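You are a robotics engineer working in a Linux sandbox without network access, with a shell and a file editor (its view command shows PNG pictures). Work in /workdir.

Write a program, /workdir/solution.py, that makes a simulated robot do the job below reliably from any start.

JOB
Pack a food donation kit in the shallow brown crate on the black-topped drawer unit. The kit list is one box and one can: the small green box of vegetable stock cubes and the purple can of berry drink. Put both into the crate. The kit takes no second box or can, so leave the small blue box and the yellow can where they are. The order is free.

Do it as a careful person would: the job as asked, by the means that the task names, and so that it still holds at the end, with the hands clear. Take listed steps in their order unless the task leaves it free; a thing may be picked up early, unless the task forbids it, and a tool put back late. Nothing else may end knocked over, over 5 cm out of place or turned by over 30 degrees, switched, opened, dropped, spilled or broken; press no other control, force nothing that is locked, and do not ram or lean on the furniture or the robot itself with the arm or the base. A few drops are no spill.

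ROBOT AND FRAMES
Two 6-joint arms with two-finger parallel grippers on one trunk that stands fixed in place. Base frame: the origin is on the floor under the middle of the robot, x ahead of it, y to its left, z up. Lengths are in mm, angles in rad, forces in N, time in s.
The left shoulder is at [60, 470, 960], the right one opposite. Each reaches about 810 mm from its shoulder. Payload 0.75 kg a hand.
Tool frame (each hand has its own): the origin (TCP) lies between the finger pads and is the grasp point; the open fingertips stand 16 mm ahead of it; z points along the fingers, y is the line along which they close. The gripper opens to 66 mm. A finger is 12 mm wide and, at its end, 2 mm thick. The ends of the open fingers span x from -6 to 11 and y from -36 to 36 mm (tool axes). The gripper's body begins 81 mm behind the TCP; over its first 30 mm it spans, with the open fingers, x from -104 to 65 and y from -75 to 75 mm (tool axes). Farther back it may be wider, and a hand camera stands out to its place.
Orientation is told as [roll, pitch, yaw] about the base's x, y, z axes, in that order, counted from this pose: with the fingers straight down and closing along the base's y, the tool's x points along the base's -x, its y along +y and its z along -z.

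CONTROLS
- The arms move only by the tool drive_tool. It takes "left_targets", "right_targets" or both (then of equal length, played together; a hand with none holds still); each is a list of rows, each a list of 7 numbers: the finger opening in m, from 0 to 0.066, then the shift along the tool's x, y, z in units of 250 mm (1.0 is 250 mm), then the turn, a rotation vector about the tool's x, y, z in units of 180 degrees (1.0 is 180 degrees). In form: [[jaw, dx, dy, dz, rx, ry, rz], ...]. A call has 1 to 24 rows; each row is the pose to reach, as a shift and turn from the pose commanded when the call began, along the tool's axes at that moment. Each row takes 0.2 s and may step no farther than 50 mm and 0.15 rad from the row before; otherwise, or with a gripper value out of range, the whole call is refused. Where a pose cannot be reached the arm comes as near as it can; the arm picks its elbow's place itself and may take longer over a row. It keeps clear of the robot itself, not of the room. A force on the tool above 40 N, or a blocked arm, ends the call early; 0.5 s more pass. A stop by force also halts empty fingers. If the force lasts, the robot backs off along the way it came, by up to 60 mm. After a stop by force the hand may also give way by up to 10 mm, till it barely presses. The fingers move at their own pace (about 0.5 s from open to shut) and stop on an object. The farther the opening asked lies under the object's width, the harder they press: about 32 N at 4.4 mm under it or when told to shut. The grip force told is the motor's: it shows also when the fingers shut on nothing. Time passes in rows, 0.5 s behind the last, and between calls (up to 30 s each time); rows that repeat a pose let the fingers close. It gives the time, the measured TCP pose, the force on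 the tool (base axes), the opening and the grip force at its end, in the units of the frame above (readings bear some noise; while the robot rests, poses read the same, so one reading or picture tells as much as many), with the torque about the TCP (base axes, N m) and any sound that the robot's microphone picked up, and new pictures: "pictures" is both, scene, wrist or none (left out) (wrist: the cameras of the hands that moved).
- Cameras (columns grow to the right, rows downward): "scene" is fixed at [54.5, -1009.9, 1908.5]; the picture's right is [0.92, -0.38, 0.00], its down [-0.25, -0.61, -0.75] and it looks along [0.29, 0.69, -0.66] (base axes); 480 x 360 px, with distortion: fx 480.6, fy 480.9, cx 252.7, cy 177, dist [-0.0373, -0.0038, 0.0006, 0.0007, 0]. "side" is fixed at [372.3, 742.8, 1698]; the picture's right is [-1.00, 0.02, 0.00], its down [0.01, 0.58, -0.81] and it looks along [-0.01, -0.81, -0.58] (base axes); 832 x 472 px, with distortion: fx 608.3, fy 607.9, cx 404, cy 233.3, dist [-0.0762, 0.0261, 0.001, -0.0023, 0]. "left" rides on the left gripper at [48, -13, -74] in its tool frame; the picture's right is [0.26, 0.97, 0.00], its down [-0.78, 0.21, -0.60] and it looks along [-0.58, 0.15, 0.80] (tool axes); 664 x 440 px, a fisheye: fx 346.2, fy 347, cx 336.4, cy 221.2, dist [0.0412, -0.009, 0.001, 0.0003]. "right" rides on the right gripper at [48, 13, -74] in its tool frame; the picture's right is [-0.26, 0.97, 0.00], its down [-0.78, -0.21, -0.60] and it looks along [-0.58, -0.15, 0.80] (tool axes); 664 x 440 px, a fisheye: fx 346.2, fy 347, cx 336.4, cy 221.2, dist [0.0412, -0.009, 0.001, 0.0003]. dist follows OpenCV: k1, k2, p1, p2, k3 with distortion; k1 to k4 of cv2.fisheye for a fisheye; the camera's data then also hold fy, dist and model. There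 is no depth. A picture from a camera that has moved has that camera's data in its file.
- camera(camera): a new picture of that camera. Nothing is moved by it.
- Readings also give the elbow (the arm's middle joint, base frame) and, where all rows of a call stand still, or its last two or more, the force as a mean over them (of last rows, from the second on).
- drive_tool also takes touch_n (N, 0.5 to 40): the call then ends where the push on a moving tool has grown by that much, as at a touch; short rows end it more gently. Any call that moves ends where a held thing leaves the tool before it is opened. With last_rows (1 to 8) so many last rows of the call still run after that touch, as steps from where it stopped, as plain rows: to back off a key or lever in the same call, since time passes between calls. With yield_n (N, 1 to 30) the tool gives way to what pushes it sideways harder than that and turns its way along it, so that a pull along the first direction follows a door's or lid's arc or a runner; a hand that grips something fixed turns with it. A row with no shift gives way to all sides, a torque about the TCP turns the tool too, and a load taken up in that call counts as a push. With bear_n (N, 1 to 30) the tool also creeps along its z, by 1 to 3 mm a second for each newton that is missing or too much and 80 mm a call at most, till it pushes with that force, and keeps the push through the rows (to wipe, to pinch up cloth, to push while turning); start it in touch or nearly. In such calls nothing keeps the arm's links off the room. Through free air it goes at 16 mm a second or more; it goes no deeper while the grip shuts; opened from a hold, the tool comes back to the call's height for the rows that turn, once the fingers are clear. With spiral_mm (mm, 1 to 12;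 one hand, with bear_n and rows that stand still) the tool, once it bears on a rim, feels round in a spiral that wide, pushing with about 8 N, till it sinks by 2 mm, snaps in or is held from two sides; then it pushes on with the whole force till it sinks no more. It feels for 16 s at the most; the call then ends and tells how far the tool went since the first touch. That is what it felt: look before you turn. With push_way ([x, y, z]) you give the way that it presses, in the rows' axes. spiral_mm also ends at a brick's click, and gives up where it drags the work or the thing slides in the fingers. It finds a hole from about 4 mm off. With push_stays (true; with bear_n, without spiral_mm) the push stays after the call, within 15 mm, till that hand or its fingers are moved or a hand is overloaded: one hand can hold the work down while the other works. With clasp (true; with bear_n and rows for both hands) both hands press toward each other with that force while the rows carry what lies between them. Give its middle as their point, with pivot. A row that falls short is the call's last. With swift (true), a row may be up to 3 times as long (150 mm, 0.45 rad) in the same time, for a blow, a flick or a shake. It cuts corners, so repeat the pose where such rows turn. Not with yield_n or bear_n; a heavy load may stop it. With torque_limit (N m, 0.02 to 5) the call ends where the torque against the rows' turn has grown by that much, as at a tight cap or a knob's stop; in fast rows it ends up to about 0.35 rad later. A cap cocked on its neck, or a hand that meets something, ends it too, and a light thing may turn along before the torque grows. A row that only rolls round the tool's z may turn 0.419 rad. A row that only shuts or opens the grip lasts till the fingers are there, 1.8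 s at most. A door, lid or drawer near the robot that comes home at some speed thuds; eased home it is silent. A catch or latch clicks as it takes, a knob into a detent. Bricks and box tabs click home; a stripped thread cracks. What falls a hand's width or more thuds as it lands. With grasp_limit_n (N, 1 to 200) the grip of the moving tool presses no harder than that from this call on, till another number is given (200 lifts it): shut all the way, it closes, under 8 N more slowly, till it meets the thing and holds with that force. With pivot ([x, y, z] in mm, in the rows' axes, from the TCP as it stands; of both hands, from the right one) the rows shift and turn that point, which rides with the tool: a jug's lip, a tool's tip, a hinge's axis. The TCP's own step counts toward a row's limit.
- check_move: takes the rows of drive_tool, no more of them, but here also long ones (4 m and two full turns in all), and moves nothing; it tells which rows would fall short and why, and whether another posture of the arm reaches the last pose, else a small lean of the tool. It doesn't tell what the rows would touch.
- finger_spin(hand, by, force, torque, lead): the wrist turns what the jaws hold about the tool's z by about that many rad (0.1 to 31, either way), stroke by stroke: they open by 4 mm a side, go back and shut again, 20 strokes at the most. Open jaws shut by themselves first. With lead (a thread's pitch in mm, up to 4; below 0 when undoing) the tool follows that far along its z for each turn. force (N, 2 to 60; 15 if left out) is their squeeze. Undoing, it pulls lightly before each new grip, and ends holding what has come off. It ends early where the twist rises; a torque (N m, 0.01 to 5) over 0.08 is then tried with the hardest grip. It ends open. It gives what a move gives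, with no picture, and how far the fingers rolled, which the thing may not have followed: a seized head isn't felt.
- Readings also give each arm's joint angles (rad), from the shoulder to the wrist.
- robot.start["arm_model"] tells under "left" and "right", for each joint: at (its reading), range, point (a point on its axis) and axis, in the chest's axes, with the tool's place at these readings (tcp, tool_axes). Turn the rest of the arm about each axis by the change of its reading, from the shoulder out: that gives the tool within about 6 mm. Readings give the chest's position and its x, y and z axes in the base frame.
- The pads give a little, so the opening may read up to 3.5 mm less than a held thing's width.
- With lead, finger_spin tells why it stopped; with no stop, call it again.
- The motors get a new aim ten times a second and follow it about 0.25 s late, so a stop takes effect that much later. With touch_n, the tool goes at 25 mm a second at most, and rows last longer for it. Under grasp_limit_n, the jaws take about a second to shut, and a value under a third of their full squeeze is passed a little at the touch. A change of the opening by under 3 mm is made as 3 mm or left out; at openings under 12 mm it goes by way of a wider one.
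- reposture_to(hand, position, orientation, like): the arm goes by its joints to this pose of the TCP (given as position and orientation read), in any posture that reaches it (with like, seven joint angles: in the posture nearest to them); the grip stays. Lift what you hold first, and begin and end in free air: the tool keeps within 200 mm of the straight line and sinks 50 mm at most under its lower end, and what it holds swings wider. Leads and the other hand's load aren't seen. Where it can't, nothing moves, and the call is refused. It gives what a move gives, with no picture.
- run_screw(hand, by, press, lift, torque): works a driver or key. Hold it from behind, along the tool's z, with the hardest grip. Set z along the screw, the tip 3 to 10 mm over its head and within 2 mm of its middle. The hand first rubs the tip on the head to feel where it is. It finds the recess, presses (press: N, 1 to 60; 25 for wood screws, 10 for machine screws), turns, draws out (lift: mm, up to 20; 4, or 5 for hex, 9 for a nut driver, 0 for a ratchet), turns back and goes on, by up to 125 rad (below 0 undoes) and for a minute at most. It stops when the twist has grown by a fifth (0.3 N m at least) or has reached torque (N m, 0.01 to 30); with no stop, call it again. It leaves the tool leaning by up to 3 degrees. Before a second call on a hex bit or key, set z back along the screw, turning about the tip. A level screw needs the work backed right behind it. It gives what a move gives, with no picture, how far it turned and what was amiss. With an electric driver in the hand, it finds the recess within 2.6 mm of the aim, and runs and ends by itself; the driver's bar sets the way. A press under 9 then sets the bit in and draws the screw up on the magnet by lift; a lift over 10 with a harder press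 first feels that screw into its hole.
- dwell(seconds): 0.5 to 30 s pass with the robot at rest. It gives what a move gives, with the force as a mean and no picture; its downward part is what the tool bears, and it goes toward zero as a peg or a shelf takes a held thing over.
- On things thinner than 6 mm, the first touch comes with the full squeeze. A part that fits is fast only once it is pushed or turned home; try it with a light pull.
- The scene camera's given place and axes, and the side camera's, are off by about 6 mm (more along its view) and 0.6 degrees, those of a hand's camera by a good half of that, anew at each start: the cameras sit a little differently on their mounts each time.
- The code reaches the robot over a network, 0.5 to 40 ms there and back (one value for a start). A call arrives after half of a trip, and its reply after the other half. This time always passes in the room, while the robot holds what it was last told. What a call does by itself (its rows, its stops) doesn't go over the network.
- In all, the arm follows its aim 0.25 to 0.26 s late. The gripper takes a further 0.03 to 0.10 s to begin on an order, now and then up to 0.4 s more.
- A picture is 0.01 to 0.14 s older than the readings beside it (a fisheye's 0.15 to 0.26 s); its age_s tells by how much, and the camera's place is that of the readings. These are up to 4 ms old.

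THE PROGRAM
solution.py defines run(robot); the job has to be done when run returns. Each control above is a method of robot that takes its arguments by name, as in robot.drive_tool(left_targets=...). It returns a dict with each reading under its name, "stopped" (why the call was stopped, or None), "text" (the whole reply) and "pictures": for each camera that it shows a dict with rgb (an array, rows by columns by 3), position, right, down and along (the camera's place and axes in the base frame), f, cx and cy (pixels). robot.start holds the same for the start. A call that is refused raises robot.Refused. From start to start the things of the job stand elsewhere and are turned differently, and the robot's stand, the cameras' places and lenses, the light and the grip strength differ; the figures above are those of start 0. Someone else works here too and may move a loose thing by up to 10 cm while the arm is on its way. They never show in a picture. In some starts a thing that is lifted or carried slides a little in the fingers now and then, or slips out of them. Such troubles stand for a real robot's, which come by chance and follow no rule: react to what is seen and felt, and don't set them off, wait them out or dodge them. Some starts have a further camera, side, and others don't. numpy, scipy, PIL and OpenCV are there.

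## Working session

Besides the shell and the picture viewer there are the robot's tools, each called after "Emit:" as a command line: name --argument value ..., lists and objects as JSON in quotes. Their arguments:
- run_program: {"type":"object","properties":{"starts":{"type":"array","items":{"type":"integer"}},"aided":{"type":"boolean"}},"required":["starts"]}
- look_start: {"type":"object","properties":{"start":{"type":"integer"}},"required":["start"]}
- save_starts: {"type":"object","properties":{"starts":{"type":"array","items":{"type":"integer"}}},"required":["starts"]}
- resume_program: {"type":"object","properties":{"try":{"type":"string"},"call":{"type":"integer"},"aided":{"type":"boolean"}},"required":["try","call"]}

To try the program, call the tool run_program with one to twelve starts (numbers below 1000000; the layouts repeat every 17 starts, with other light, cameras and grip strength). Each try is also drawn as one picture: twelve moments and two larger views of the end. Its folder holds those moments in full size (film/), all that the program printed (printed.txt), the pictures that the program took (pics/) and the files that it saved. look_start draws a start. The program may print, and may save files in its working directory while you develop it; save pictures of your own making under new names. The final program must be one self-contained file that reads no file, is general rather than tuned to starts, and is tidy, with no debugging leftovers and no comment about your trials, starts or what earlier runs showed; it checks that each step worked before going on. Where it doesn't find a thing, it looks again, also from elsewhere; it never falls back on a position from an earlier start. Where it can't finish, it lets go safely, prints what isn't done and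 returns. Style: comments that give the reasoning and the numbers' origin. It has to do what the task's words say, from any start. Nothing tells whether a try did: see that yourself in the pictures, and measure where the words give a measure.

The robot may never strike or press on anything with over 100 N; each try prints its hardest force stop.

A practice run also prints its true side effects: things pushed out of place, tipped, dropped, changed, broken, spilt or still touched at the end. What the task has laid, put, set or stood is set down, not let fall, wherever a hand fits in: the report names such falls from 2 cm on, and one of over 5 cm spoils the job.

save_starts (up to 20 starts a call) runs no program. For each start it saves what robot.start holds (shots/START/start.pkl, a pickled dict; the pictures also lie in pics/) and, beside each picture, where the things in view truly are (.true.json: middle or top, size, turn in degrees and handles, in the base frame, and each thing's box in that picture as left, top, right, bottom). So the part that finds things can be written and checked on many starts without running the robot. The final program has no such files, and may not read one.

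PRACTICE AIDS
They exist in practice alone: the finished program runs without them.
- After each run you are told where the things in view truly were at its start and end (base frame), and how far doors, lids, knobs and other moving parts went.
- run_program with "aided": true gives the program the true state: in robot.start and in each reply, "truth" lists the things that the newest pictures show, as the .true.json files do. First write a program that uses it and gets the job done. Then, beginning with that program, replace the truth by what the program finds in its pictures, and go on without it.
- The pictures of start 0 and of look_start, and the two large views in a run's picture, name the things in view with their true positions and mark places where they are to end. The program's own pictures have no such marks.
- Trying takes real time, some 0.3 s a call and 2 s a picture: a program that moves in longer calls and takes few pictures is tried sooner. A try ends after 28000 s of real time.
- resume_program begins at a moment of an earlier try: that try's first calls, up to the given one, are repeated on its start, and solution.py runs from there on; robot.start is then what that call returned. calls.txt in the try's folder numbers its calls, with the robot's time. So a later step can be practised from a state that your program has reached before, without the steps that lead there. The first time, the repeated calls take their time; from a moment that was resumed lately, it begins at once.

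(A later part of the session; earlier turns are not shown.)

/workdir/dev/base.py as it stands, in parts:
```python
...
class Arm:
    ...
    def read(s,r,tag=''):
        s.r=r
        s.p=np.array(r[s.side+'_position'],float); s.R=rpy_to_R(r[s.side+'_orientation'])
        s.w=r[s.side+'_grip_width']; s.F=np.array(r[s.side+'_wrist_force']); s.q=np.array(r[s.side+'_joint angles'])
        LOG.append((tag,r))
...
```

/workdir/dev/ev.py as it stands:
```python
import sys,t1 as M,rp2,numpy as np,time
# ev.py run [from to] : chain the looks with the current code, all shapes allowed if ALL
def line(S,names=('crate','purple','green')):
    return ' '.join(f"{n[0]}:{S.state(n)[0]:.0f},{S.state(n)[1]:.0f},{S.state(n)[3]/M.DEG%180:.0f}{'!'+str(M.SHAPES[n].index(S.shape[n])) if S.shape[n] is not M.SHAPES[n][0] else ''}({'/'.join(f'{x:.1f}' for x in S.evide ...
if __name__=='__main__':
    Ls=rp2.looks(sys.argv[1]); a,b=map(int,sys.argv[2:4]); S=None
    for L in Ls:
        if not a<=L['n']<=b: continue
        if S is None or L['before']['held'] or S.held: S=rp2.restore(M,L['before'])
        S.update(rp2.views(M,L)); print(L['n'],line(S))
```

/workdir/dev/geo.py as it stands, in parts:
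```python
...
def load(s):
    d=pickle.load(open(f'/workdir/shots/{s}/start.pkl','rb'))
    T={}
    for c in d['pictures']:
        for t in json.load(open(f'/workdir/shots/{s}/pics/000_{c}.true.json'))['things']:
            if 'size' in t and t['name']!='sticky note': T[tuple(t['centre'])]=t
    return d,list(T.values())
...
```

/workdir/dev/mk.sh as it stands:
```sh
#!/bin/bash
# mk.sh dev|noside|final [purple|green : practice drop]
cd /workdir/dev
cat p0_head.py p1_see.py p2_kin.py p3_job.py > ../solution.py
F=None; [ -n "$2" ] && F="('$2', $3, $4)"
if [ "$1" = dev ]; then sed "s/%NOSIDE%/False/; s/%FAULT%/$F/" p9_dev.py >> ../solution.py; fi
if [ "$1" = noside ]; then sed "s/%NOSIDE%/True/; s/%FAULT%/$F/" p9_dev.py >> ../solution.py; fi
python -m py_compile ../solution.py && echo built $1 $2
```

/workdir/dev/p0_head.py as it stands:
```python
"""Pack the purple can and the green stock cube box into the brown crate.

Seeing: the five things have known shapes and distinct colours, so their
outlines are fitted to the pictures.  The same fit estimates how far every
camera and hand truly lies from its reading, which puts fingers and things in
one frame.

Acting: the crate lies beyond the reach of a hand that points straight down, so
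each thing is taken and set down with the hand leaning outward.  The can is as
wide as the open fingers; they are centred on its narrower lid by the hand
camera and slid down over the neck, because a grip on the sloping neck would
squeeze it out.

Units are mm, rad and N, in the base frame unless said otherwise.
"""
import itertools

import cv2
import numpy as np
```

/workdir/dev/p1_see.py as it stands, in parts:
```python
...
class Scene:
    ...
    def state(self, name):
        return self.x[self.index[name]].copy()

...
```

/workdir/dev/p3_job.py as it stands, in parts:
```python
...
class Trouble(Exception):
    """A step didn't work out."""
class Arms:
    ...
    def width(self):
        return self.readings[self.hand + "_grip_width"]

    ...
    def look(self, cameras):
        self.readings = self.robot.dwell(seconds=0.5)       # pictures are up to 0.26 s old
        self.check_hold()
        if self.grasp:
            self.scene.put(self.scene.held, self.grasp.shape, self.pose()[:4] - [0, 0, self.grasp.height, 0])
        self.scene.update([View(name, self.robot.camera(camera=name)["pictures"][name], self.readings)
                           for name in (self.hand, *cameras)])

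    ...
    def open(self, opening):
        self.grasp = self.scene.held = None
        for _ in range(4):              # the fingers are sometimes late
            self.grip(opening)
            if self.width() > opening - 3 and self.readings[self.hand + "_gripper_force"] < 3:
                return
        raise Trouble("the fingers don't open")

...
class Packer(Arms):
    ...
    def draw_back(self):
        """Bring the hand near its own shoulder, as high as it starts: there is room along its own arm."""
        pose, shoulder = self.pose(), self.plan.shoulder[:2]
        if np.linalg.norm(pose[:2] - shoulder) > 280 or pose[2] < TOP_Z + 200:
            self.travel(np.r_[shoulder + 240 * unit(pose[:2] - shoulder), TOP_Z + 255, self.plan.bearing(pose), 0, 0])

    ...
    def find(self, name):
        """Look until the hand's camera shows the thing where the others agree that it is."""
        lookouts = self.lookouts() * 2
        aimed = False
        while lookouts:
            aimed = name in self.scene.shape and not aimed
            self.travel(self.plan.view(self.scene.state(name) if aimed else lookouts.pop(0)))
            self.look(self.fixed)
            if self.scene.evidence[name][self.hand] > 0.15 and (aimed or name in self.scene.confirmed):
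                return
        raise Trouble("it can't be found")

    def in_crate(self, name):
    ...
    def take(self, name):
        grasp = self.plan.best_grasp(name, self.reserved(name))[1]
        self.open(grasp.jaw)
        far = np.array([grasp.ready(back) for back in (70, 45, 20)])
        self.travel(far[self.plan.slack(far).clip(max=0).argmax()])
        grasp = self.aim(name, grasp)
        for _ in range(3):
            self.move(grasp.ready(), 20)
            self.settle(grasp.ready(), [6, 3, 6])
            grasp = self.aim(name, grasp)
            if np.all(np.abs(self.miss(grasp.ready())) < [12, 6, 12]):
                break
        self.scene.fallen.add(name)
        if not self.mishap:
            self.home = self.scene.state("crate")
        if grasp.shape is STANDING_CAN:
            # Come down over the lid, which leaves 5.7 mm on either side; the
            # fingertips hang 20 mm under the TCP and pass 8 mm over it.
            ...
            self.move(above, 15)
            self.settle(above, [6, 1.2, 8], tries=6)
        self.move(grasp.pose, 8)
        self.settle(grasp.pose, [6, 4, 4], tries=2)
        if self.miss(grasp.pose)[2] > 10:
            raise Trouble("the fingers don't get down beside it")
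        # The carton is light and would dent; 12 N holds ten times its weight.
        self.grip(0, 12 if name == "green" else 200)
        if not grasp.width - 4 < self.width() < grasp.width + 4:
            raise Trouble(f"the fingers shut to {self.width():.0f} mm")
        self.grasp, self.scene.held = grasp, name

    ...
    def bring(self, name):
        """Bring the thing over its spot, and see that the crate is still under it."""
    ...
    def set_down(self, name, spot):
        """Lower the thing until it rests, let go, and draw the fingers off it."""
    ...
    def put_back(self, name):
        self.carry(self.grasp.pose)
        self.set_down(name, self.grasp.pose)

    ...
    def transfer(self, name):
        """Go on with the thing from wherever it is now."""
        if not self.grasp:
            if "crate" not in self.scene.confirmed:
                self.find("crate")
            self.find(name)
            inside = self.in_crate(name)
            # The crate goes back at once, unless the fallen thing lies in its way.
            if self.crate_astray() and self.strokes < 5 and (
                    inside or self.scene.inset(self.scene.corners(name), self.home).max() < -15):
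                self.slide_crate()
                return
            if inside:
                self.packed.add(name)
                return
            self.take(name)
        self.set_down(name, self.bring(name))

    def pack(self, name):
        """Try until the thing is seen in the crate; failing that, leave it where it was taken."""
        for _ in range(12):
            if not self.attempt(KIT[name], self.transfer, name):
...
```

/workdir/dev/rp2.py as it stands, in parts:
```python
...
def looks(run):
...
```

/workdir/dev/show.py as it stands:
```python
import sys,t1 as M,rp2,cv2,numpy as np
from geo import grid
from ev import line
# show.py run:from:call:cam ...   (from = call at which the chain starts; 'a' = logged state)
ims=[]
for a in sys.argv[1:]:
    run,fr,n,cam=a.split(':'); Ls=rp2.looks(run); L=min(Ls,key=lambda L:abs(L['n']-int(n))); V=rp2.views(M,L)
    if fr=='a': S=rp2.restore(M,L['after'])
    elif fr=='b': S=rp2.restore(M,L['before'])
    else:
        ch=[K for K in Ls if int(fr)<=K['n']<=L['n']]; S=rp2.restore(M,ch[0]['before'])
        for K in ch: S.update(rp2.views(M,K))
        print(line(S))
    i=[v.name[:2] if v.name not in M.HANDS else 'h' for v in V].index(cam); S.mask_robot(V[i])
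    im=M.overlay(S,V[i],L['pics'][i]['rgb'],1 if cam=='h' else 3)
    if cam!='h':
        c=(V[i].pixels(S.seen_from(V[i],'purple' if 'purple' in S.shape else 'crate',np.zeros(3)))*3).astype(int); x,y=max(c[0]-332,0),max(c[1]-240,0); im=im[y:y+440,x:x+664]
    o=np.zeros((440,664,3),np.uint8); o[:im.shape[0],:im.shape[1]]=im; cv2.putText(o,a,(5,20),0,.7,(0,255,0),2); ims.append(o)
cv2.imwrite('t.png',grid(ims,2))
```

View /workdir/dev/t.png

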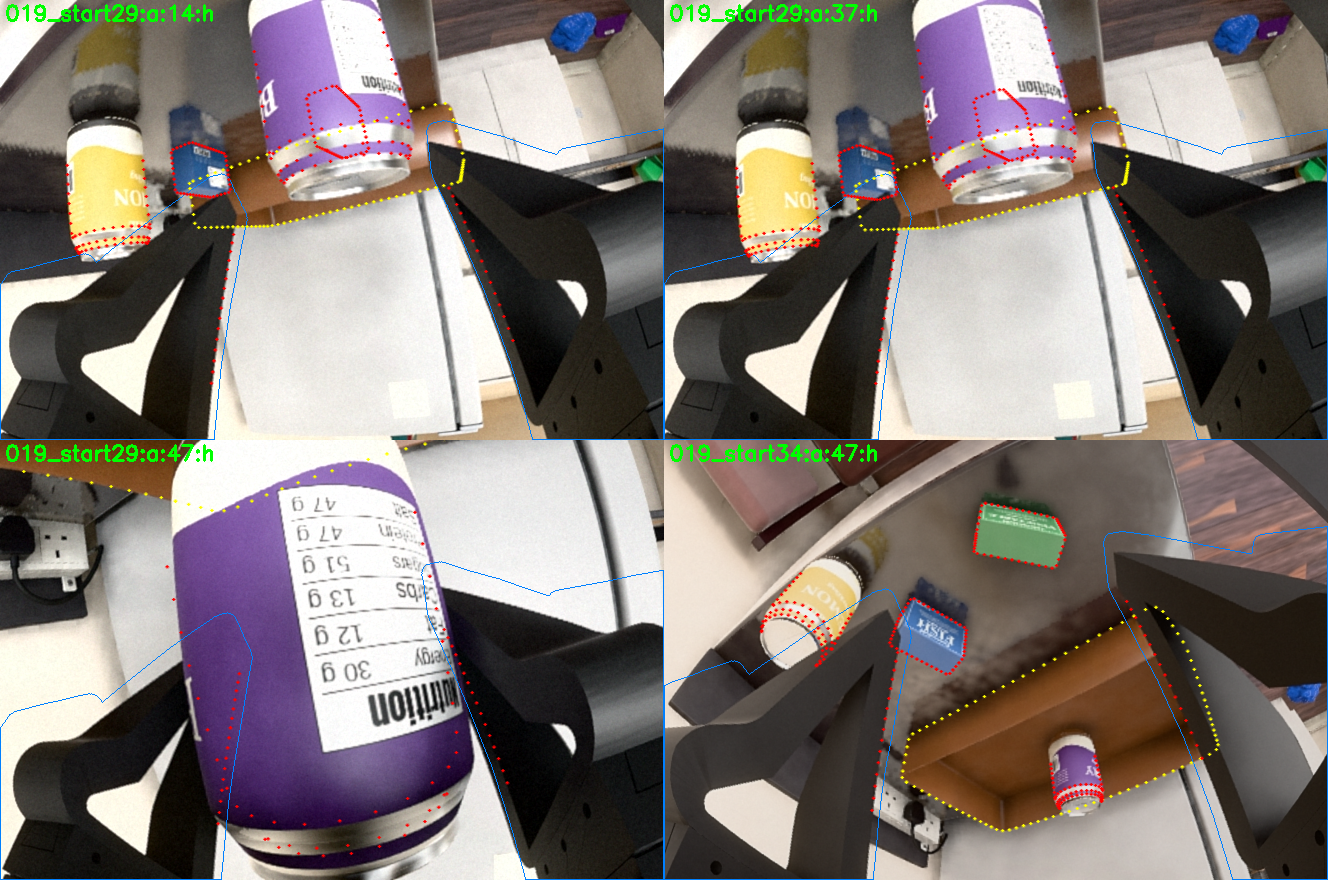

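```bash
cd /workdir/dev; python show.py 019_start29:a:47:sc 019_start29:a:47:si 019_start29:a:64:h 019_start29:a:64:si; python - <<'E'
import rp2
print([L['n'] for L in rp2.looks('019_start29')])
E
```

```text
[0, 6, 11, 16, 29, 34, 39, 49, 66, 71, 76, 81, 89, 103, 108]
```

View /workdir/dev/t.png

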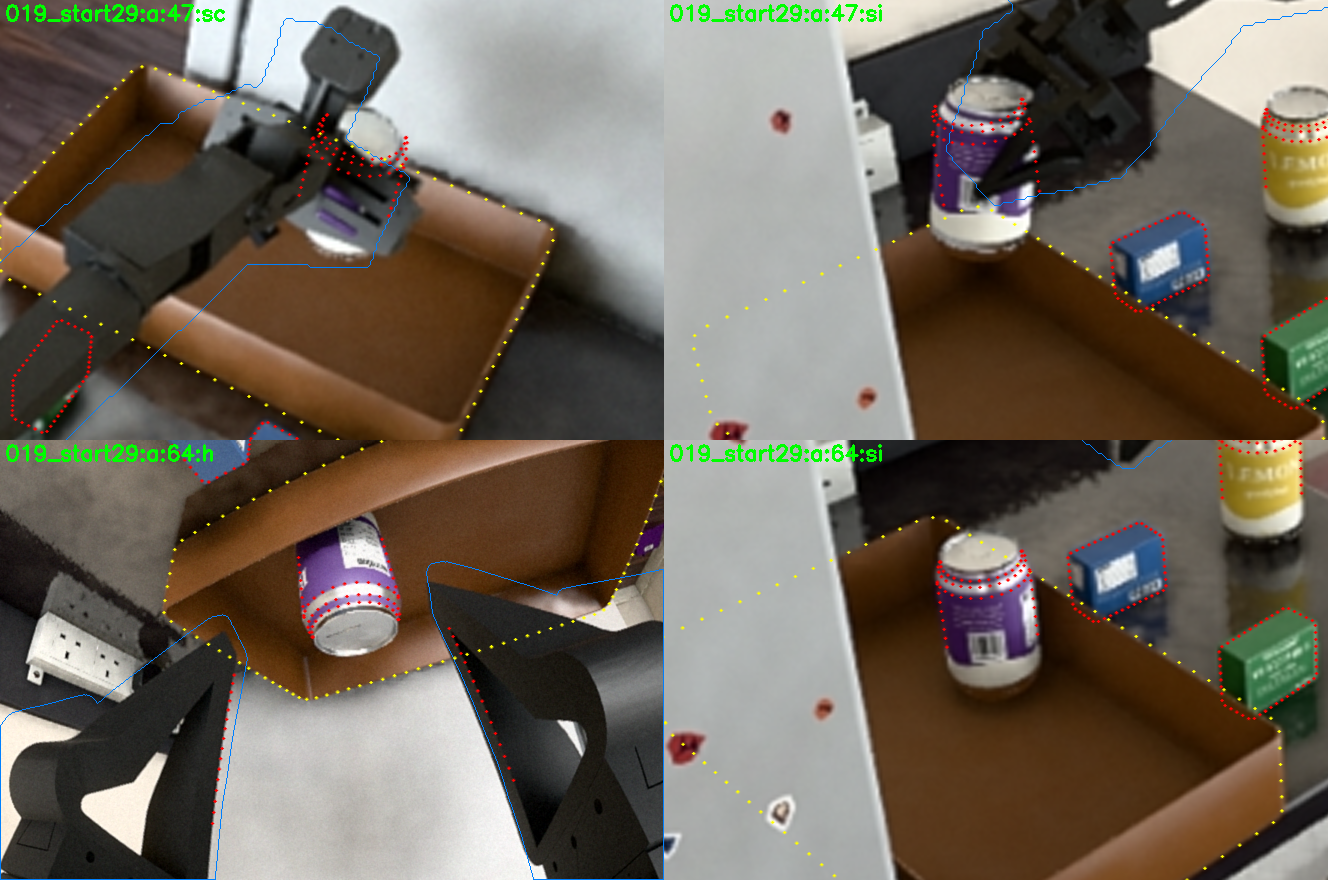

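```bash
cd /workdir/dev; cp p3_job.py p3_job.v6; cp p1_see.py p1_see.v7; cp p2_kin.py p2_kin.v6
for r in ../runs/0{08,09,10,19}_start*; do echo -n "$(basename $r):$(grep -c left_targets $r/calls.txt)/$(grep -c right_targets $r/calls.txt) "; done; echo; head -5 ../runs/019_start29/calls.txt | cut -c1-200
python - <<'E'
import json,glob,numpy as np
for s in range(17):
    T={}
    for f in glob.glob(f'../shots/{s}/pics/*.true.json'):
        for t in json.load(open(f))['things']: T[(t['name'],tuple(t['centre']))]=t
    print(s,[(n[:5],tuple(int(v) for v in c),int(t['yaw'])) for (n,c),t in sorted(T.items())])
E
```

```text
008_start1:0/0 008_start2:0/0 008_start3:0/0 008_start4:0/0 008_start5:0/0 008_start6:0/0 008_start7:0/0 008_start8:0/0 009_start10:0/0 009_start11:0/0 009_start12:0/0 009_start13:0/0 009_start7:0/0 009_start9:0/0 010_start14:0/0 010_start15:0/0 010_start16:0/0 010_start17:0/0 010_start18:0/0 010_start19:0/0 010_start20:0/0 010_start21:0/0 010_start22:0/0 010_start23:0/0 010_start24:0/0 010_start25:0/0 019_start26:0/0 019_start27:0/0 019_start28:0/0 019_start29:0/0 019_start30:0/0 019_start31:0/0 019_start32:0/0 019_start33:0/0 019_start34:0/0 019_start35:0/0 019_start36:0/0 019_start37:0/0 
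1 4.2 s drive_tool
2 7.7 s drive_tool
3 8.8 s dwell
4 8.8 s camera
5 8.9 s camera
0 [('drink', (295, -186, 962), -146), ('drink', (475, -423, 962), -143), ('onion', (629, -98, 940), 54), ('stock', (369, -260, 930), -84), ('stock', (500, -310, 930), -110)]
1 [('drink', (223, -229, 962), 7), ('drink', (462, -418, 962), -66), ('onion', (532, -98, 940), -138), ('stock', (326, -168, 930), 100), ('stock', (397, -310, 930), -82)]
2 [('drink', (405, -179, 962), 48), ('drink', (515, -461, 962), 138), ('onion', (674, -95, 940), 57), ('stock', (486, -205, 930), -139), ('stock', (576, -386, 930), 164)]
3 [('drink', (264, -156, 962), -6), ('drink', (555, -379, 962), -166), ('onion', (631, -8, 940), 40), ('stock', (354, -54, 930), -76), ('stock', (579, -234, 930), -165)]
4 [('drink', (284, -153, 962), 165), ('drink', (561, -431, 962), -70), ('onion', (619, -47, 940), -132), ('stock', (376, -215, 930), -113), ('stock', (597, -318, 930), -111)]
5 [('drink', (349, -221, 962), -58), ('drink', (517, -395, 962), 95), ('onion', (574, 25, 940), -135), ('stock', (301, -79, 930), 159), ('stock', (591, -320, 930), 143)]Traceback (most recent call last):
  File "<stdin>", line 6, in <module>
KeyError: 'yaw'
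```

```bash
cd /workdir/dev; python - <<'E'
import json,glob,numpy as np,pickle
for s in range(17):
    T={}
    for f in glob.glob(f'../shots/{s}/pics/*.true.json'):
        for t in json.load(open(f))['things']: T[(t['name'],tuple(t['centre']))]=t
    print(s,[(n[:5],tuple(int(v) for v in c),t.get('yaw')) for (n,c),t in sorted(T.items())])
for r in sorted(glob.glob('../runs/0[01][09]_start*')):
    try: log=pickle.load(open(r+'/log.pkl','rb'))
    except Exception as e: continue
    print(r[8:], sum('left_targets' in k for _,k,_ in log), sum('right_targets' in k for _,k,_ in log), end=' | ')
E
```

```text
0 [('drink', (295, -186, 962), -146.0), ('drink', (475, -423, 962), -143.0), ('onion', (629, -98, 940), 54.0), ('stock', (369, -260, 930), -84.0), ('stock', (500, -310, 930), -110.0)]
1 [('drink', (223, -229, 962), 7.0), ('drink', (462, -418, 962), -66.0), ('onion', (532, -98, 940), -138.0), ('stock', (326, -168, 930), 100.0), ('stock', (397, -310, 930), -82.0)]
2 [('drink', (405, -179, 962), 48.0), ('drink', (515, -461, 962), 138.0), ('onion', (674, -95, 940), 57.0), ('stock', (486, -205, 930), -139.0), ('stock', (576, -386, 930), 164.0)]
3 [('drink', (264, -156, 962), -6.0), ('drink', (555, -379, 962), -166.0), ('onion', (631, -8, 940), 40.0), ('stock', (354, -54, 930), -76.0), ('stock', (579, -234, 930), -165.0)]
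4 [('drink', (284, -153, 962), 165.0), ('drink', (561, -431, 962), -70.0), ('onion', (619, -47, 940), -132.0), ('stock', (376, -215, 930), -113.0), ('stock', (597, -318, 930), -111.0)]
5 [('drink', (349, -221, 962), -58.0), ('drink', (517, -395, 962), 95.0), ('onion', (574, 25, 940), -135.0), ('stock', (301, -79, 930), 159.0), ('stock', (591, -320, 930), 143.0)]
6 [('drink', (280, -242, 962), -50.0), ('drink', (488, -390, 962), -48.0), ('onion', (609, -153, 940), 46.0), ('stock', (342, -136, 930), 90.0), ('stock', (464, -288, 930), 176.0), ('top k', (521, -186, 784), None)]
7 [('drink', (398, 44, 962), 117.0), ('drink', (494, 45, 962), 101.0), ('onion', (446, 406, 940), -94.0), ('stick', (445, 586, 1385), 0.0), ('stock', (388, 183, 930), -30.0), ('stock', (621, 139, 930), 57.0)]
8 [('drink', (303, -221, 962), 98.0), ('drink', (369, -288, 962), 135.0), ('onion', (700, -103, 940), -136.0), ('stock', (324, -134, 930), -46.0), ('stock', (509, -250, 930), 117.0)]
9 [('drink', (371, -230, 962), -2.0), ('drink', (606, -495, 962), 34.0), ('onion', (606, -140, 940), 47.0), ('stock', (461, -273, 930), -45.0), ('stock', (708, -385, 930), 58.0)]
10 [('drink', (280, -249, 962), -45.0), ('drink', (513, -346, 962), 174.0), ('onion', (607, -76, 940), -131.0), ('stock', (349, -136, 930), 67.0), ('stock', (436, -249, 930), 103.0), ('top k', (521, -186, 784), None)]
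11 [('drink', (354, -194, 962), -79.0), ('drink', (473, -306, 962), -168.0), ('onion', (646, -23, 940), -133.0), ('stock', (477, -126, 930), -63.0), ('stock', (544, -192, 930), -118.0)]
12 [('drink', (258, -166, 962), 41.0), ('drink', (423, -293, 962), -166.0), ('onion', (612, 18, 940), -133.0), ('stock', (404, -76, 930), -135.0), ('stock', (530, -198, 930), 43.0)]
13 [('drink', (291, -236, 962), 39.0), ('drink', (450, -386, 962), 23.0), ('onion', (671, -117, 940), -129.0), ('stock', (389, -86, 930), 131.0), ('stock', (622, -389, 930), 59.0)]
14 [('drink', (354, -202, 962), 33.0), ('drink', (437, -373, 962), 40.0), ('onion', (596, -30, 940), 44.0), ('stock', (294, -134, 930), 68.0), ('stock', (571, -398, 930), 1.0)]
15 [('drink', (406, -283, 962), -150.0), ('drink', (615, -454, 962), -123.0), ('onion', (660, -54, 940), 44.0), ('stock', (460, -123, 930), -1.0), ('stock', (621, -272, 930), 166.0)]
16 [('drink', (344, -183, 962), 54.0), ('drink', (568, -453, 962), 101.0), ('onion', (630, -56, 940), 50.0), ('stock', (441, -235, 930), -56.0), ('stock', (576, -305, 930), 137.0)]
009_start10 0 42 | 009_start11 0 56 | 009_start12 1 45 | 009_start13 0 44 | 009_start7 47 0 | 009_start9 0 125 | 010_start14 0 46 | 010_start15 0 58 | 010_start16 0 59 | 010_start17 0 49 | 010_start18 0 43 | 010_start19 0 56 | 010_start20 1 53 | 010_start21 0 55 | 010_start22 0 47 | 010_start23 0 47 | 010_start24 56 0 | 010_start25 0 55 | 019_start26 0 45 | 019_start27 0 55 | 019_start28 0 73 | 019_start29 1 57 | 019_start30 0 50 | 019_start31 0 49 | 019_start32 0 46 | 019_start33 0 50 | 019_start34 0 60 | 019_start35 0 46 | 019_start36 0 49 | 019_start37 0 53 | 
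```

```bash
cd /workdir/dev; python - <<'E'
p='p3_job.py'; s=open(p).read()
def rep(a,b):
    global s
    assert s.count(a)==1,a
    s=s.replace(a,b)
rep('''        if not grasp.width - 4 < self.width() < grasp.width + 4:
''','''        if abs(self.width() - grasp.width) > 4.5:       # the pads give by 3.5 mm, and the reading is noisy
''')
rep('''        for _ in range(3):
            if "crate" not in self.scene.shape:
                raise Trouble("the crate isn't where it was")
            spot =''','''        for _ in range(3):
            spot =''')
rep('''            self.look(self.fixed)
            change = self.scene.state("crate") - crate
''','''            self.look(self.fixed)
            if "crate" not in self.scene.shape:
                raise Trouble("the crate isn't where it was")
            change = self.scene.state("crate") - crate
''')
rep('''            self.take(name)
        self.set_down(name, self.bring(name))
''','''            self.take(name)
        if "crate" in self.scene.shape:
            self.set_down(name, self.bring(name))
        else:                           # the empty hand can look for the crate from elsewhere
            self.put_back(name)
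''')
rep('"""Bring the hand near its own shoulder, as high as it starts: there is room along its own arm."""',
    '"""Bring the hand up to its resting height near its own shoulder: there is room along its own arm."""')
open(p,'w').write(s)
E
./mk.sh dev; awk 'length>120' ../solution.py | head -5 | cut -c1-60; grep -n "SHAPES\|\.home\|strokes\|stay_up\|\.fallen" p0_head.py p1_see.py p2_kin.py p3_job.py | cut -c1-150 | head -40
```

```text
built dev
    if FAULT and s.scene.held == FAULT[0] and not R.dropped 
        rng = np.random.default_rng(int(abs(R.start['right_p
        s.r = robot; s.Refused = robot.Refused; s.start = di
                tr(f"{s.n:3d} t={r['t']:5.1f} {'/'.join(x fo
    tr('    LOOK', ' '.join(f"{n[0]}:{s.state(n)[0]:.0f},{s.
p1_see.py:156:SHAPES = {"crate": [CRATE], "purple": [STANDING_CAN, LYING_CAN],
p1_see.py:292:        self.fallen = set()             # things that have been handled, and may have fallen over
p1_see.py:418:        shape, places = SHAPES[name][0], []
p1_see.py:452:            if name in self.fallen and shape is not LYING_CAN and other != name and box in BOXES:
p1_see.py:467:        shapes = SHAPES[name] if name in self.fallen else SHAPES[name][:1]
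p2_kin.py:122:    def route(self, start, goal, points, gap, without=(), stay_up=False):
p2_kin.py:130:        if stay_up:
p3_job.py:135:        self.home = None                # where the crate stood before any mishap
p3_job.py:136:        self.strokes = 0                # how often it has been slid back
p3_job.py:215:        self.scene.fallen.add(name)
p3_job.py:217:            self.home = self.scene.state("crate")
p3_job.py:239:        way = self.plan.route(self.pose(), goal, points, gap, [self.scene.held], stay_up=True)
p3_job.py:297:        if not self.mishap or self.home is None or "crate" not in self.scene.shape:
p3_job.py:299:        change = self.scene.state("crate") - self.home
p3_job.py:304:        self.strokes += 1
p3_job.py:305:        stroke = self.plan.stroke(self.home)
p3_job.py:316:        self.scene.put("crate", CRATE, self.home)
p3_job.py:328:            if self.crate_astray() and self.strokes < 5 and (
p3_job.py:329:                    inside or self.scene.inset(self.scene.corners(name), self.home).max() < -15):
```

Emit:
run_program --starts '[38,39,40,41,42,43,44,45,46,47,48,49]'

```text
start 38: the program ran to its end; ended at 93 s after 87 calls; force stops 0; side effects: none; picture: runs/020_start38/film.png
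truly, at the start (base frame, mm): stock cube box middle [376.0, -215.0, 930.0], turned -113.0 degrees; onion tray middle [619.0, -47.0, 940.0], turned -132.0 degrees; drink can middle [284.0, -153.0, 962.0], turned 165.0 degrees; stock cube box middle [597.0, -318.0, 930.0], turned -111.0 degrees; drink can middle [561.0, -431.0, 962.0], turned -70.0 degrees
truly, at the end (base frame, mm): stock cube box middle [501.0, -13.0, 934.0], turned -134.0 degrees; onion tray middle [620.0, -47.0, 940.0], turned -132.0 degrees; drink can middle [613.0, -104.0, 966.0], turned 148.0 degrees; stock cube box middle [597.0, -318.0, 930.0], turned -111.0 degrees; drink can middle [561.0, -431.0, 962.0], turned -70.0 degrees
truly, parts that move: top kitchen drawer slides from 0 (shut) to 400 (open) mm: 0 at the start, 0 to 0 on the way, 0 at the end; second kitchen drawer slides from 0 (shut) to 400 (open) mm: 0 at the start, 0 to 0 on the way, 0 at the end; third kitchen drawer slides from 0 (shut) to 400 (open) mm: 0 at the start, 0 to 0 on the way, 0 at the end
Done: the purple can is in the crate.
Done: the green box is in the crate.

start 39: the program ran to its end; ended at 108 s after 102 calls; force stops 0; side effects: none; picture: runs/020_start39/film.png
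truly, at the start (base frame, mm): stock cube box middle [301.0, -79.0, 930.0], turned 159.0 degrees; onion tray middle [574.0, 25.0, 940.0], turned -135.0 degrees; drink can middle [349.0, -221.0, 962.0], turned -58.0 degrees; stock cube box middle [591.0, -320.0, 930.0], turned 143.0 degrees; drink can middle [517.0, -395.0, 962.0], turned 95.0 degrees
truly, at the end (base frame, mm): stock cube box middle [527.0, 1.0, 934.0], turned -134.0 degrees; onion tray middle [574.0, 26.0, 940.0], turned -135.0 degrees; drink can middle [618.0, -83.0, 966.0], turned -60.0 degrees; stock cube box middle [591.0, -320.0, 930.0], turned 143.0 degrees; drink can middle [517.0, -395.0, 962.0], turned 95.0 degrees
truly, parts that move: top kitchen drawer slides from 0 (shut) to 400 (open) mm: 0 at the start, 0 to 0 on the way, 0 at the end; second kitchen drawer slides from 0 (shut) to 400 (open) mm: 0 at the start, 0 to 0 on the way, 0 at the end; third kitchen drawer slides from 0 (shut) to 400 (open) mm: 0 at the start, 0 to 0 on the way, 0 at the end
the purple can: it has been moved
Done: the purple can is in the crate.
Done: the green box is in the crate.

start 40: the program ran to its end; ended at 89 s after 85 calls; force stops 0; side effects: none; picture: runs/020_start40/film.png
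truly, at the start (base frame, mm): stock cube box middle [342.0, -136.0, 930.0], turned 90.0 degrees; onion tray middle [609.0, -153.0, 940.0], turned 46.0 degrees; drink can middle [280.0, -242.0, 962.0], turned -50.0 degrees; stock cube box middle [464.0, -288.0, 930.0], turned 176.0 degrees; drink can middle [488.0, -390.0, 962.0], turned -48.0 degrees
truly, at the end (base frame, mm): stock cube box middle [592.0, -104.0, 934.0], turned 35.0 degrees; onion tray middle [609.0, -154.0, 940.0], turned 46.0 degrees; drink can middle [656.0, -213.0, 966.0], turned -65.0 degrees; stock cube box middle [464.0, -288.0, 930.0], turned 176.0 degrees; drink can middle [488.0, -390.0, 962.0], turned -48.0 degrees
truly, parts that move: top kitchen drawer slides from 0 (shut) to 400 (open) mm: 0 at the start, 0 to 0 on the way, 0 at the end; second kitchen drawer slides from 0 (shut) to 400 (open) mm: 0 at the start, 0 to 0 on the way, 0 at the end; third kitchen drawer slides from 0 (shut) to 400 (open) mm: 0 at the start, 0 to 0 on the way, 0 at the end
Done: the purple can is in the crate.
Done: the green box is in the crate.

start 41: the program ran to its end; ended at 668 s after 576 calls; force stops 22, the hardest at 46 N; side effects: none; picture: runs/020_start41/film.png
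truly, at the start (base frame, mm): stock cube box middle [388.0, 183.0, 930.0], turned -30.0 degrees; onion tray middle [446.0, 406.0, 940.0], turned -94.0 degrees; drink can middle [398.0, 44.0, 962.0], turned 117.0 degrees; stock cube box middle [621.0, 139.0, 930.0], turned 57.0 degrees; drink can middle [494.0, 45.0, 962.0], turned 101.0 degrees; sticky note middle [445.0, 586.0, 1385.0], turned 0.0 degrees; fridge door middle [327.0, 835.0, 1065.0], turned to 0.0 degrees (shut 0.0, open 100.0); top kitchen drawer middle [500.0, 287.0, 784.0], slid to 0.0 (shut 0.0, open 400.0)
truly, at the end (base frame, mm): stock cube box middle [517.0, 425.0, 934.0], turned -6.0 degrees; onion tray middle [446.0, 406.0, 940.0], turned -94.0 degrees; drink can middle [437.0, 78.0, 962.0], turned 179.0 degrees; stock cube box middle [621.0, 139.0, 930.0], turned 57.0 degrees; drink can middle [492.0, 43.0, 962.0], turned 105.0 degrees; sticky note middle [445.0, 586.0, 1385.0], turned 0.0 degrees
truly, parts that move: fridge door turns from 0 (shut) to 100 (open) degrees: 0 at the start, 0 to 0 on the way, 0 at the end; top kitchen drawer slides from 0 (shut) to 400 (open) mm: 0 at the start, 0 to 0 on the way, 0 at the end; second kitchen drawer slides from 0 (shut) to 400 (open) mm: 0 at the start, 0 to 0 on the way, 0 at the end; third kitchen drawer slides from 0 (shut) to 400 (open) mm: 0 at the start, 0 to 0 on the way, 0 at the end
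e is now the measured one
the purple can: the arm stopped in row 1 (left hand): the force on the tool passed its limit at 40 N (the readings are from after the stop); the commanded pose is now the measured one
the purple can: the arm stopped in row 3 (left hand): the force on the tool passed its limit at 40 N (the readings are from after the stop); the commanded pose is now the measured one
the purple can: the arm stopped in row 3 (left hand): the force on the tool passed its limit at 40 N (the readings are from after the stop); the commanded pose is now the measured one
the purple can: the arm stopped in row 3 (left hand): the force on the tool passed its limit at 40 N (the readings are from after the stop); the commanded pose is now the measured one
the purple can: the arm stopped in row 4 (left hand): the force on the tool passed its limit at 40 N (the readings are from after the stop); the commanded pose is now the measured one
the purple can: the arm stopped in row 3 (left hand): the force on the tool passed its limit at 40 N (the readings are from after the stop); the commanded pose is now the measured one
the purple can: the arm stopped in row 4 (left hand): the force on the tool passed its limit at 40 N (the readings are from after the stop); the commanded pose is now the measured one
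the purple can: the arm stopped in row 4 (left hand): the force on the tool passed its limit at 40 N (the readings are from after the stop); the commanded pose is now the measured one
the purple can: the arm stopped in row 5 (left hand): the force on the tool passed its limit at 40 N (the readings are from after the stop); the commanded pose is now the measured one
the purple can: the arm stopped in row 5 (left hand): the force on the tool passed its limit at 40 N (the readings are from after the stop); the commanded pose is now the measured one
the purple can: the arm stopped in row 5 (left hand): the force on the tool passed its limit at 40 N (the readings are from after the stop); the commanded pose is now the measured one
the purple can: the arm stopped in row 4 (left hand): the force on the tool passed its limit at 40 N (the readings are from after the stop); the commanded pose is now the measured one
the purple can: the arm stopped in row 4 (left hand): the force on the tool passed its limit at 40 N (the readings are from after the stop); the commanded pose is now the measured one
Not done: the purple can isn't in the crate.
Done: the green box is in the crate.

start 42: the program ran to its end; ended at 1132 s after 1220 calls; force stops 0; side effects: drink on the floor; picture: runs/020_start42/film.png
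truly, at the start (base frame, mm): stock cube box middle [324.0, -134.0, 930.0], turned -46.0 degrees; onion tray middle [700.0, -103.0, 940.0], turned -136.0 degrees; drink can middle [303.0, -221.0, 962.0], turned 98.0 degrees; stock cube box middle [509.0, -250.0, 930.0], turned 117.0 degrees; drink can middle [369.0, -288.0, 962.0], turned 135.0 degrees
truly, at the end (base frame, mm): stock cube box middle [585.0, -59.0, 934.0], turned -142.0 degrees; onion tray middle [700.0, -103.0, 940.0], turned -136.0 degrees; drink can middle [800.0, 574.0, 33.0], turned 20.0 degrees; stock cube box middle [509.0, -250.0, 930.0], turned 117.0 degrees; drink can middle [369.0, -288.0, 962.0], turned 135.0 degrees
truly, parts that move: top kitchen drawer slides from 0 (shut) to 400 (open) mm: 0 at the start, 0 to 0 on the way, 0 at the end; second kitchen drawer slides from 0 (shut) to 400 (open) mm: 0 at the start, 0 to 0 on the way, 0 at the end; third kitchen drawer slides from 0 (shut) to 400 (open) mm: 0 at the start, 0 to 0 on the way, 0 at the end
the purple can: it has been moved
the purple can: it slipped out of the fingers
the purple can: it can't be found
the purple can: it can't be found
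the purple can: it can't be found
the purple can: it can't be found
the purple can: it can't be found
the purple can: it can't be found
the purple can: it can't be found
the purple can: it can't be found
the purple can: it can't be found
the purple can: it can't be found
the purple can: it can't be found
the purple can: it can't be found
the purple can: it can't be found
the purple can: it can't be found
the purple can: it can't be found
the purple can: it can't be found
the purple can: it can't be found
the purple can: it can't be found
the purple can: it can't be found
the purple can: it can't be found
the purple can: it can't be found
the purple can: it can't be found
Not done: the purple can isn't in the crate.
Done: the green box is in the crate.

start 43: the program ran to its end; ended at 127 s after 111 calls; force stops 0; side effects: none; picture: runs/020_start43/film.png
truly, at the start (base frame, mm): stock cube box middle [461.0, -273.0, 930.0], turned -45.0 degrees; onion tray middle [606.0, -140.0, 940.0], turned 47.0 degrees; drink can middle [371.0, -230.0, 962.0], turned -2.0 degrees; stock cube box middle [708.0, -385.0, 930.0], turned 58.0 degrees; drink can middle [606.0, -495.0, 962.0], turned 34.0 degrees
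truly, at the end (base frame, mm): stock cube box middle [518.0, -101.0, 934.0], turned -141.0 degrees; onion tray middle [606.0, -140.0, 940.0], turned 47.0 degrees; drink can middle [637.0, -203.0, 966.0], turned -15.0 degrees; stock cube box middle [708.0, -385.0, 930.0], turned 58.0 degrees; drink can middle [606.0, -495.0, 962.0], turned 34.0 degrees
truly, parts that move: top kitchen drawer slides from 0 (shut) to 400 (open) mm: 0 at the start, 0 to 0 on the way, 0 at the end; second kitchen drawer slides from 0 (shut) to 400 (open) mm: 0 at the start, 0 to 0 on the way, 0 at the end; third kitchen drawer slides from 0 (shut) to 400 (open) mm: 0 at the start, 0 to 0 on the way, 0 at the end
the green box: it slipped out of the fingers
Done: the purple can is in the crate.
Done: the green box is in the crate.

start 44: the program ran to its end; ended at 89 s after 87 calls; force stops 0; side effects: none; picture: runs/020_start44/film.png
truly, at the start (base frame, mm): stock cube box middle [349.0, -136.0, 930.0], turned 67.0 degrees; onion tray middle [607.0, -76.0, 940.0], turned -131.0 degrees; drink can middle [280.0, -249.0, 962.0], turned -45.0 degrees; stock cube box middle [436.0, -249.0, 930.0], turned 103.0 degrees; drink can middle [513.0, -346.0, 962.0], turned 174.0 degrees
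truly, at the end (base frame, mm): stock cube box middle [489.0, -43.0, 934.0], turned 45.0 degrees; onion tray middle [607.0, -76.0, 940.0], turned -131.0 degrees; drink can middle [603.0, -132.0, 966.0], turned -55.0 degrees; stock cube box middle [436.0, -249.0, 930.0], turned 103.0 degrees; drink can middle [513.0, -346.0, 962.0], turned 174.0 degrees
truly, parts that move: top kitchen drawer slides from 0 (shut) to 400 (open) mm: 0 at the start, 0 to 0 on the way, 0 at the end; second kitchen drawer slides from 0 (shut) to 400 (open) mm: 0 at the start, 0 to 0 on the way, 0 at the end; third kitchen drawer slides from 0 (shut) to 400 (open) mm: 0 at the start, 0 to 0 on the way, 0 at the end
Done: the purple can is in the crate.
Done: the green box is in the crate.

start 45: the program ran to its end; ended at 121 s after 105 calls; force stops 0; side effects: none; picture: runs/020_start45/film.png
truly, at the start (base frame, mm): stock cube box middle [477.0, -126.0, 930.0], turned -63.0 degrees; onion tray middle [646.0, -23.0, 940.0], turned -133.0 degrees; drink can middle [354.0, -194.0, 962.0], turned -79.0 degrees; stock cube box middle [544.0, -191.0, 930.0], turned -118.0 degrees; drink can middle [473.0, -306.0, 962.0], turned -168.0 degrees
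truly, at the end (base frame, mm): stock cube box middle [529.0, 16.0, 934.0], turned -134.0 degrees; onion tray middle [646.0, -23.0, 940.0], turned -133.0 degrees; drink can middle [619.0, -74.0, 966.0], turned -81.0 degrees; stock cube box middle [544.0, -191.0, 930.0], turned -118.0 degrees; drink can middle [473.0, -306.0, 962.0], turned -168.0 degrees
truly, parts that move: top kitchen drawer slides from 0 (shut) to 400 (open) mm: 0 at the start, 0 to 0 on the way, 0 at the end; second kitchen drawer slides from 0 (shut) to 400 (open) mm: 0 at the start, 0 to 0 on the way, 0 at the end; third kitchen drawer slides from 0 (shut) to 400 (open) mm: 0 at the start, 0 to 0 on the way, 0 at the end
the green box: it slipped out of the fingers
Done: the purple can is in the crate.
Done: the green box is in the crate.

start 46: the program ran to its end; ended at 98 s after 88 calls; force stops 0; side effects: none; picture: runs/020_start46/film.png
truly, at the start (base frame, mm): stock cube box middle [404.0, -75.0, 930.0], turned -135.0 degrees; onion tray middle [612.0, 18.0, 940.0], turned -133.0 degrees; drink can middle [258.0, -166.0, 962.0], turned 41.0 degrees; stock cube box middle [530.0, -198.0, 930.0], turned 43.0 degrees; drink can middle [423.0, -293.0, 962.0], turned -166.0 degrees; top kitchen drawer middle [521.0, -116.0, 784.0], slid to 0.0 (shut 0.0, open 400.0)
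truly, at the end (base frame, mm): stock cube box middle [520.0, 28.0, 934.0], turned -132.0 degrees; onion tray middle [612.0, 18.0, 940.0], turned -133.0 degrees; drink can middle [611.0, -61.0, 966.0], turned 47.0 degrees; stock cube box middle [530.0, -198.0, 930.0], turned 43.0 degrees; drink can middle [423.0, -293.0, 962.0], turned -166.0 degrees
truly, parts that move: top kitchen drawer slides from 0 (shut) to 400 (open) mm: 0 at the start, 0 to 0 on the way, 0 at the end; second kitchen drawer slides from 0 (shut) to 400 (open) mm: 0 at the start, 0 to 0 on the way, 0 at the end; third kitchen drawer slides from 0 (shut) to 400 (open) mm: 0 at the start, 0 to 0 on the way, 0 at the end; fridge door turns from 0 (shut) to 100 (open) degrees: 0 at the start, 0 to 0 on the way, 0 at the end
Done: the purple can is in the crate.
Done: the green box is in the crate.

start 47: the program ran to its end; ended at 97 s after 85 calls; force stops 0; side effects: none; picture: runs/020_start47/film.png
truly, at the start (base frame, mm): stock cube box middle [389.0, -86.0, 930.0], turned 131.0 degrees; onion tray middle [671.0, -117.0, 940.0], turned -129.0 degrees; drink can middle [291.0, -236.0, 962.0], turned 39.0 degrees; stock cube box middle [622.0, -389.0, 930.0], turned 59.0 degrees; drink can middle [450.0, -386.0, 962.0], turned 23.0 degrees
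truly, at the end (base frame, mm): stock cube box middle [553.0, -91.0, 934.0], turned -142.0 degrees; onion tray middle [671.0, -117.0, 940.0], turned -129.0 degrees; drink can middle [656.0, -171.0, 966.0], turned 18.0 degrees; stock cube box middle [622.0, -389.0, 930.0], turned 59.0 degrees; drink can middle [450.0, -386.0, 962.0], turned 23.0 degrees
truly, parts that move: top kitchen drawer slides from 0 (shut) to 400 (open) mm: 0 at the start, 0 to 0 on the way, 0 at the end; second kitchen drawer slides from 0 (shut) to 400 (open) mm: 0 at the start, 0 to 0 on the way, 0 at the end; third kitchen drawer slides from 0 (shut) to 400 (open) mm: 0 at the start, 0 to 0 on the way, 0 at the end
Done: the purple can is in the crate.
Done: the green box is in the crate.

start 48: the program ran to its end; ended at 95 s after 90 calls; force stops 0; side effects: none; picture: runs/020_start48/film.png
truly, at the start (base frame, mm): stock cube box middle [294.0, -134.0, 930.0], turned 68.0 degrees; onion tray middle [596.0, -30.0, 940.0], turned 44.0 degrees; drink can middle [354.0, -202.0, 962.0], turned 33.0 degrees; stock cube box middle [571.0, -398.0, 930.0], turned 1.0 degrees; drink can middle [437.0, -373.0, 962.0], turned 40.0 degrees
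truly, at the end (base frame, mm): stock cube box middle [523.0, -37.0, 934.0], turned 43.0 degrees; onion tray middle [596.0, -30.0, 940.0], turned 44.0 degrees; drink can middle [631.0, -129.0, 966.0], turned 40.0 degrees; stock cube box middle [571.0, -398.0, 930.0], turned 1.0 degrees; drink can middle [437.0, -373.0, 962.0], turned 40.0 degrees
truly, parts that move: top kitchen drawer slides from 0 (shut) to 400 (open) mm: 0 at the start, 0 to 0 on the way, 0 at the end; second kitchen drawer slides from 0 (shut) to 400 (open) mm: 0 at the start, 0 to 0 on the way, 0 at the end; third kitchen drawer slides from 0 (shut) to 400 (open) mm: 0 at the start, 0 to 0 on the way, 0 at the end
Done: the purple can is in the crate.
Done: the green box is in the crate.

start 49: the program ran to its end; ended at 85 s after 80 calls; force stops 0; side effects: none; picture: runs/020_start49/film.png
truly, at the start (base frame, mm): stock cube box middle [460.0, -123.0, 930.0], turned -1.0 degrees; onion tray middle [660.0, -54.0, 940.0], turned 44.0 degrees; drink can middle [406.0, -283.0, 962.0], turned -150.0 degrees; stock cube box middle [621.0, -272.0, 930.0], turned 166.0 degrees; drink can middle [615.0, -454.0, 962.0], turned -123.0 degrees
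truly, at the end (base frame, mm): stock cube box middle [547.0, -9.0, 934.0], turned 43.0 degrees; onion tray middle [660.0, -54.0, 940.0], turned 44.0 degrees; drink can middle [645.0, -110.0, 966.0], turned -147.0 degrees; stock cube box middle [621.0, -272.0, 930.0], turned 166.0 degrees; drink can middle [615.0, -454.0, 962.0], turned -123.0 degrees
truly, parts that move: top kitchen drawer slides from 0 (shut) to 400 (open) mm: 0 at the start, 0 to 0 on the way, 0 at the end; second kitchen drawer slides from 0 (shut) to 400 (open) mm: 0 at the start, 0 to 0 on the way, 0 at the end; third kitchen drawer slides from 0 (shut) to 400 (open) mm: 0 at the start, 0 to 0 on the way, 0 at the end
Done: the purple can is in the crate.
Done: the green box is in the crate.
```

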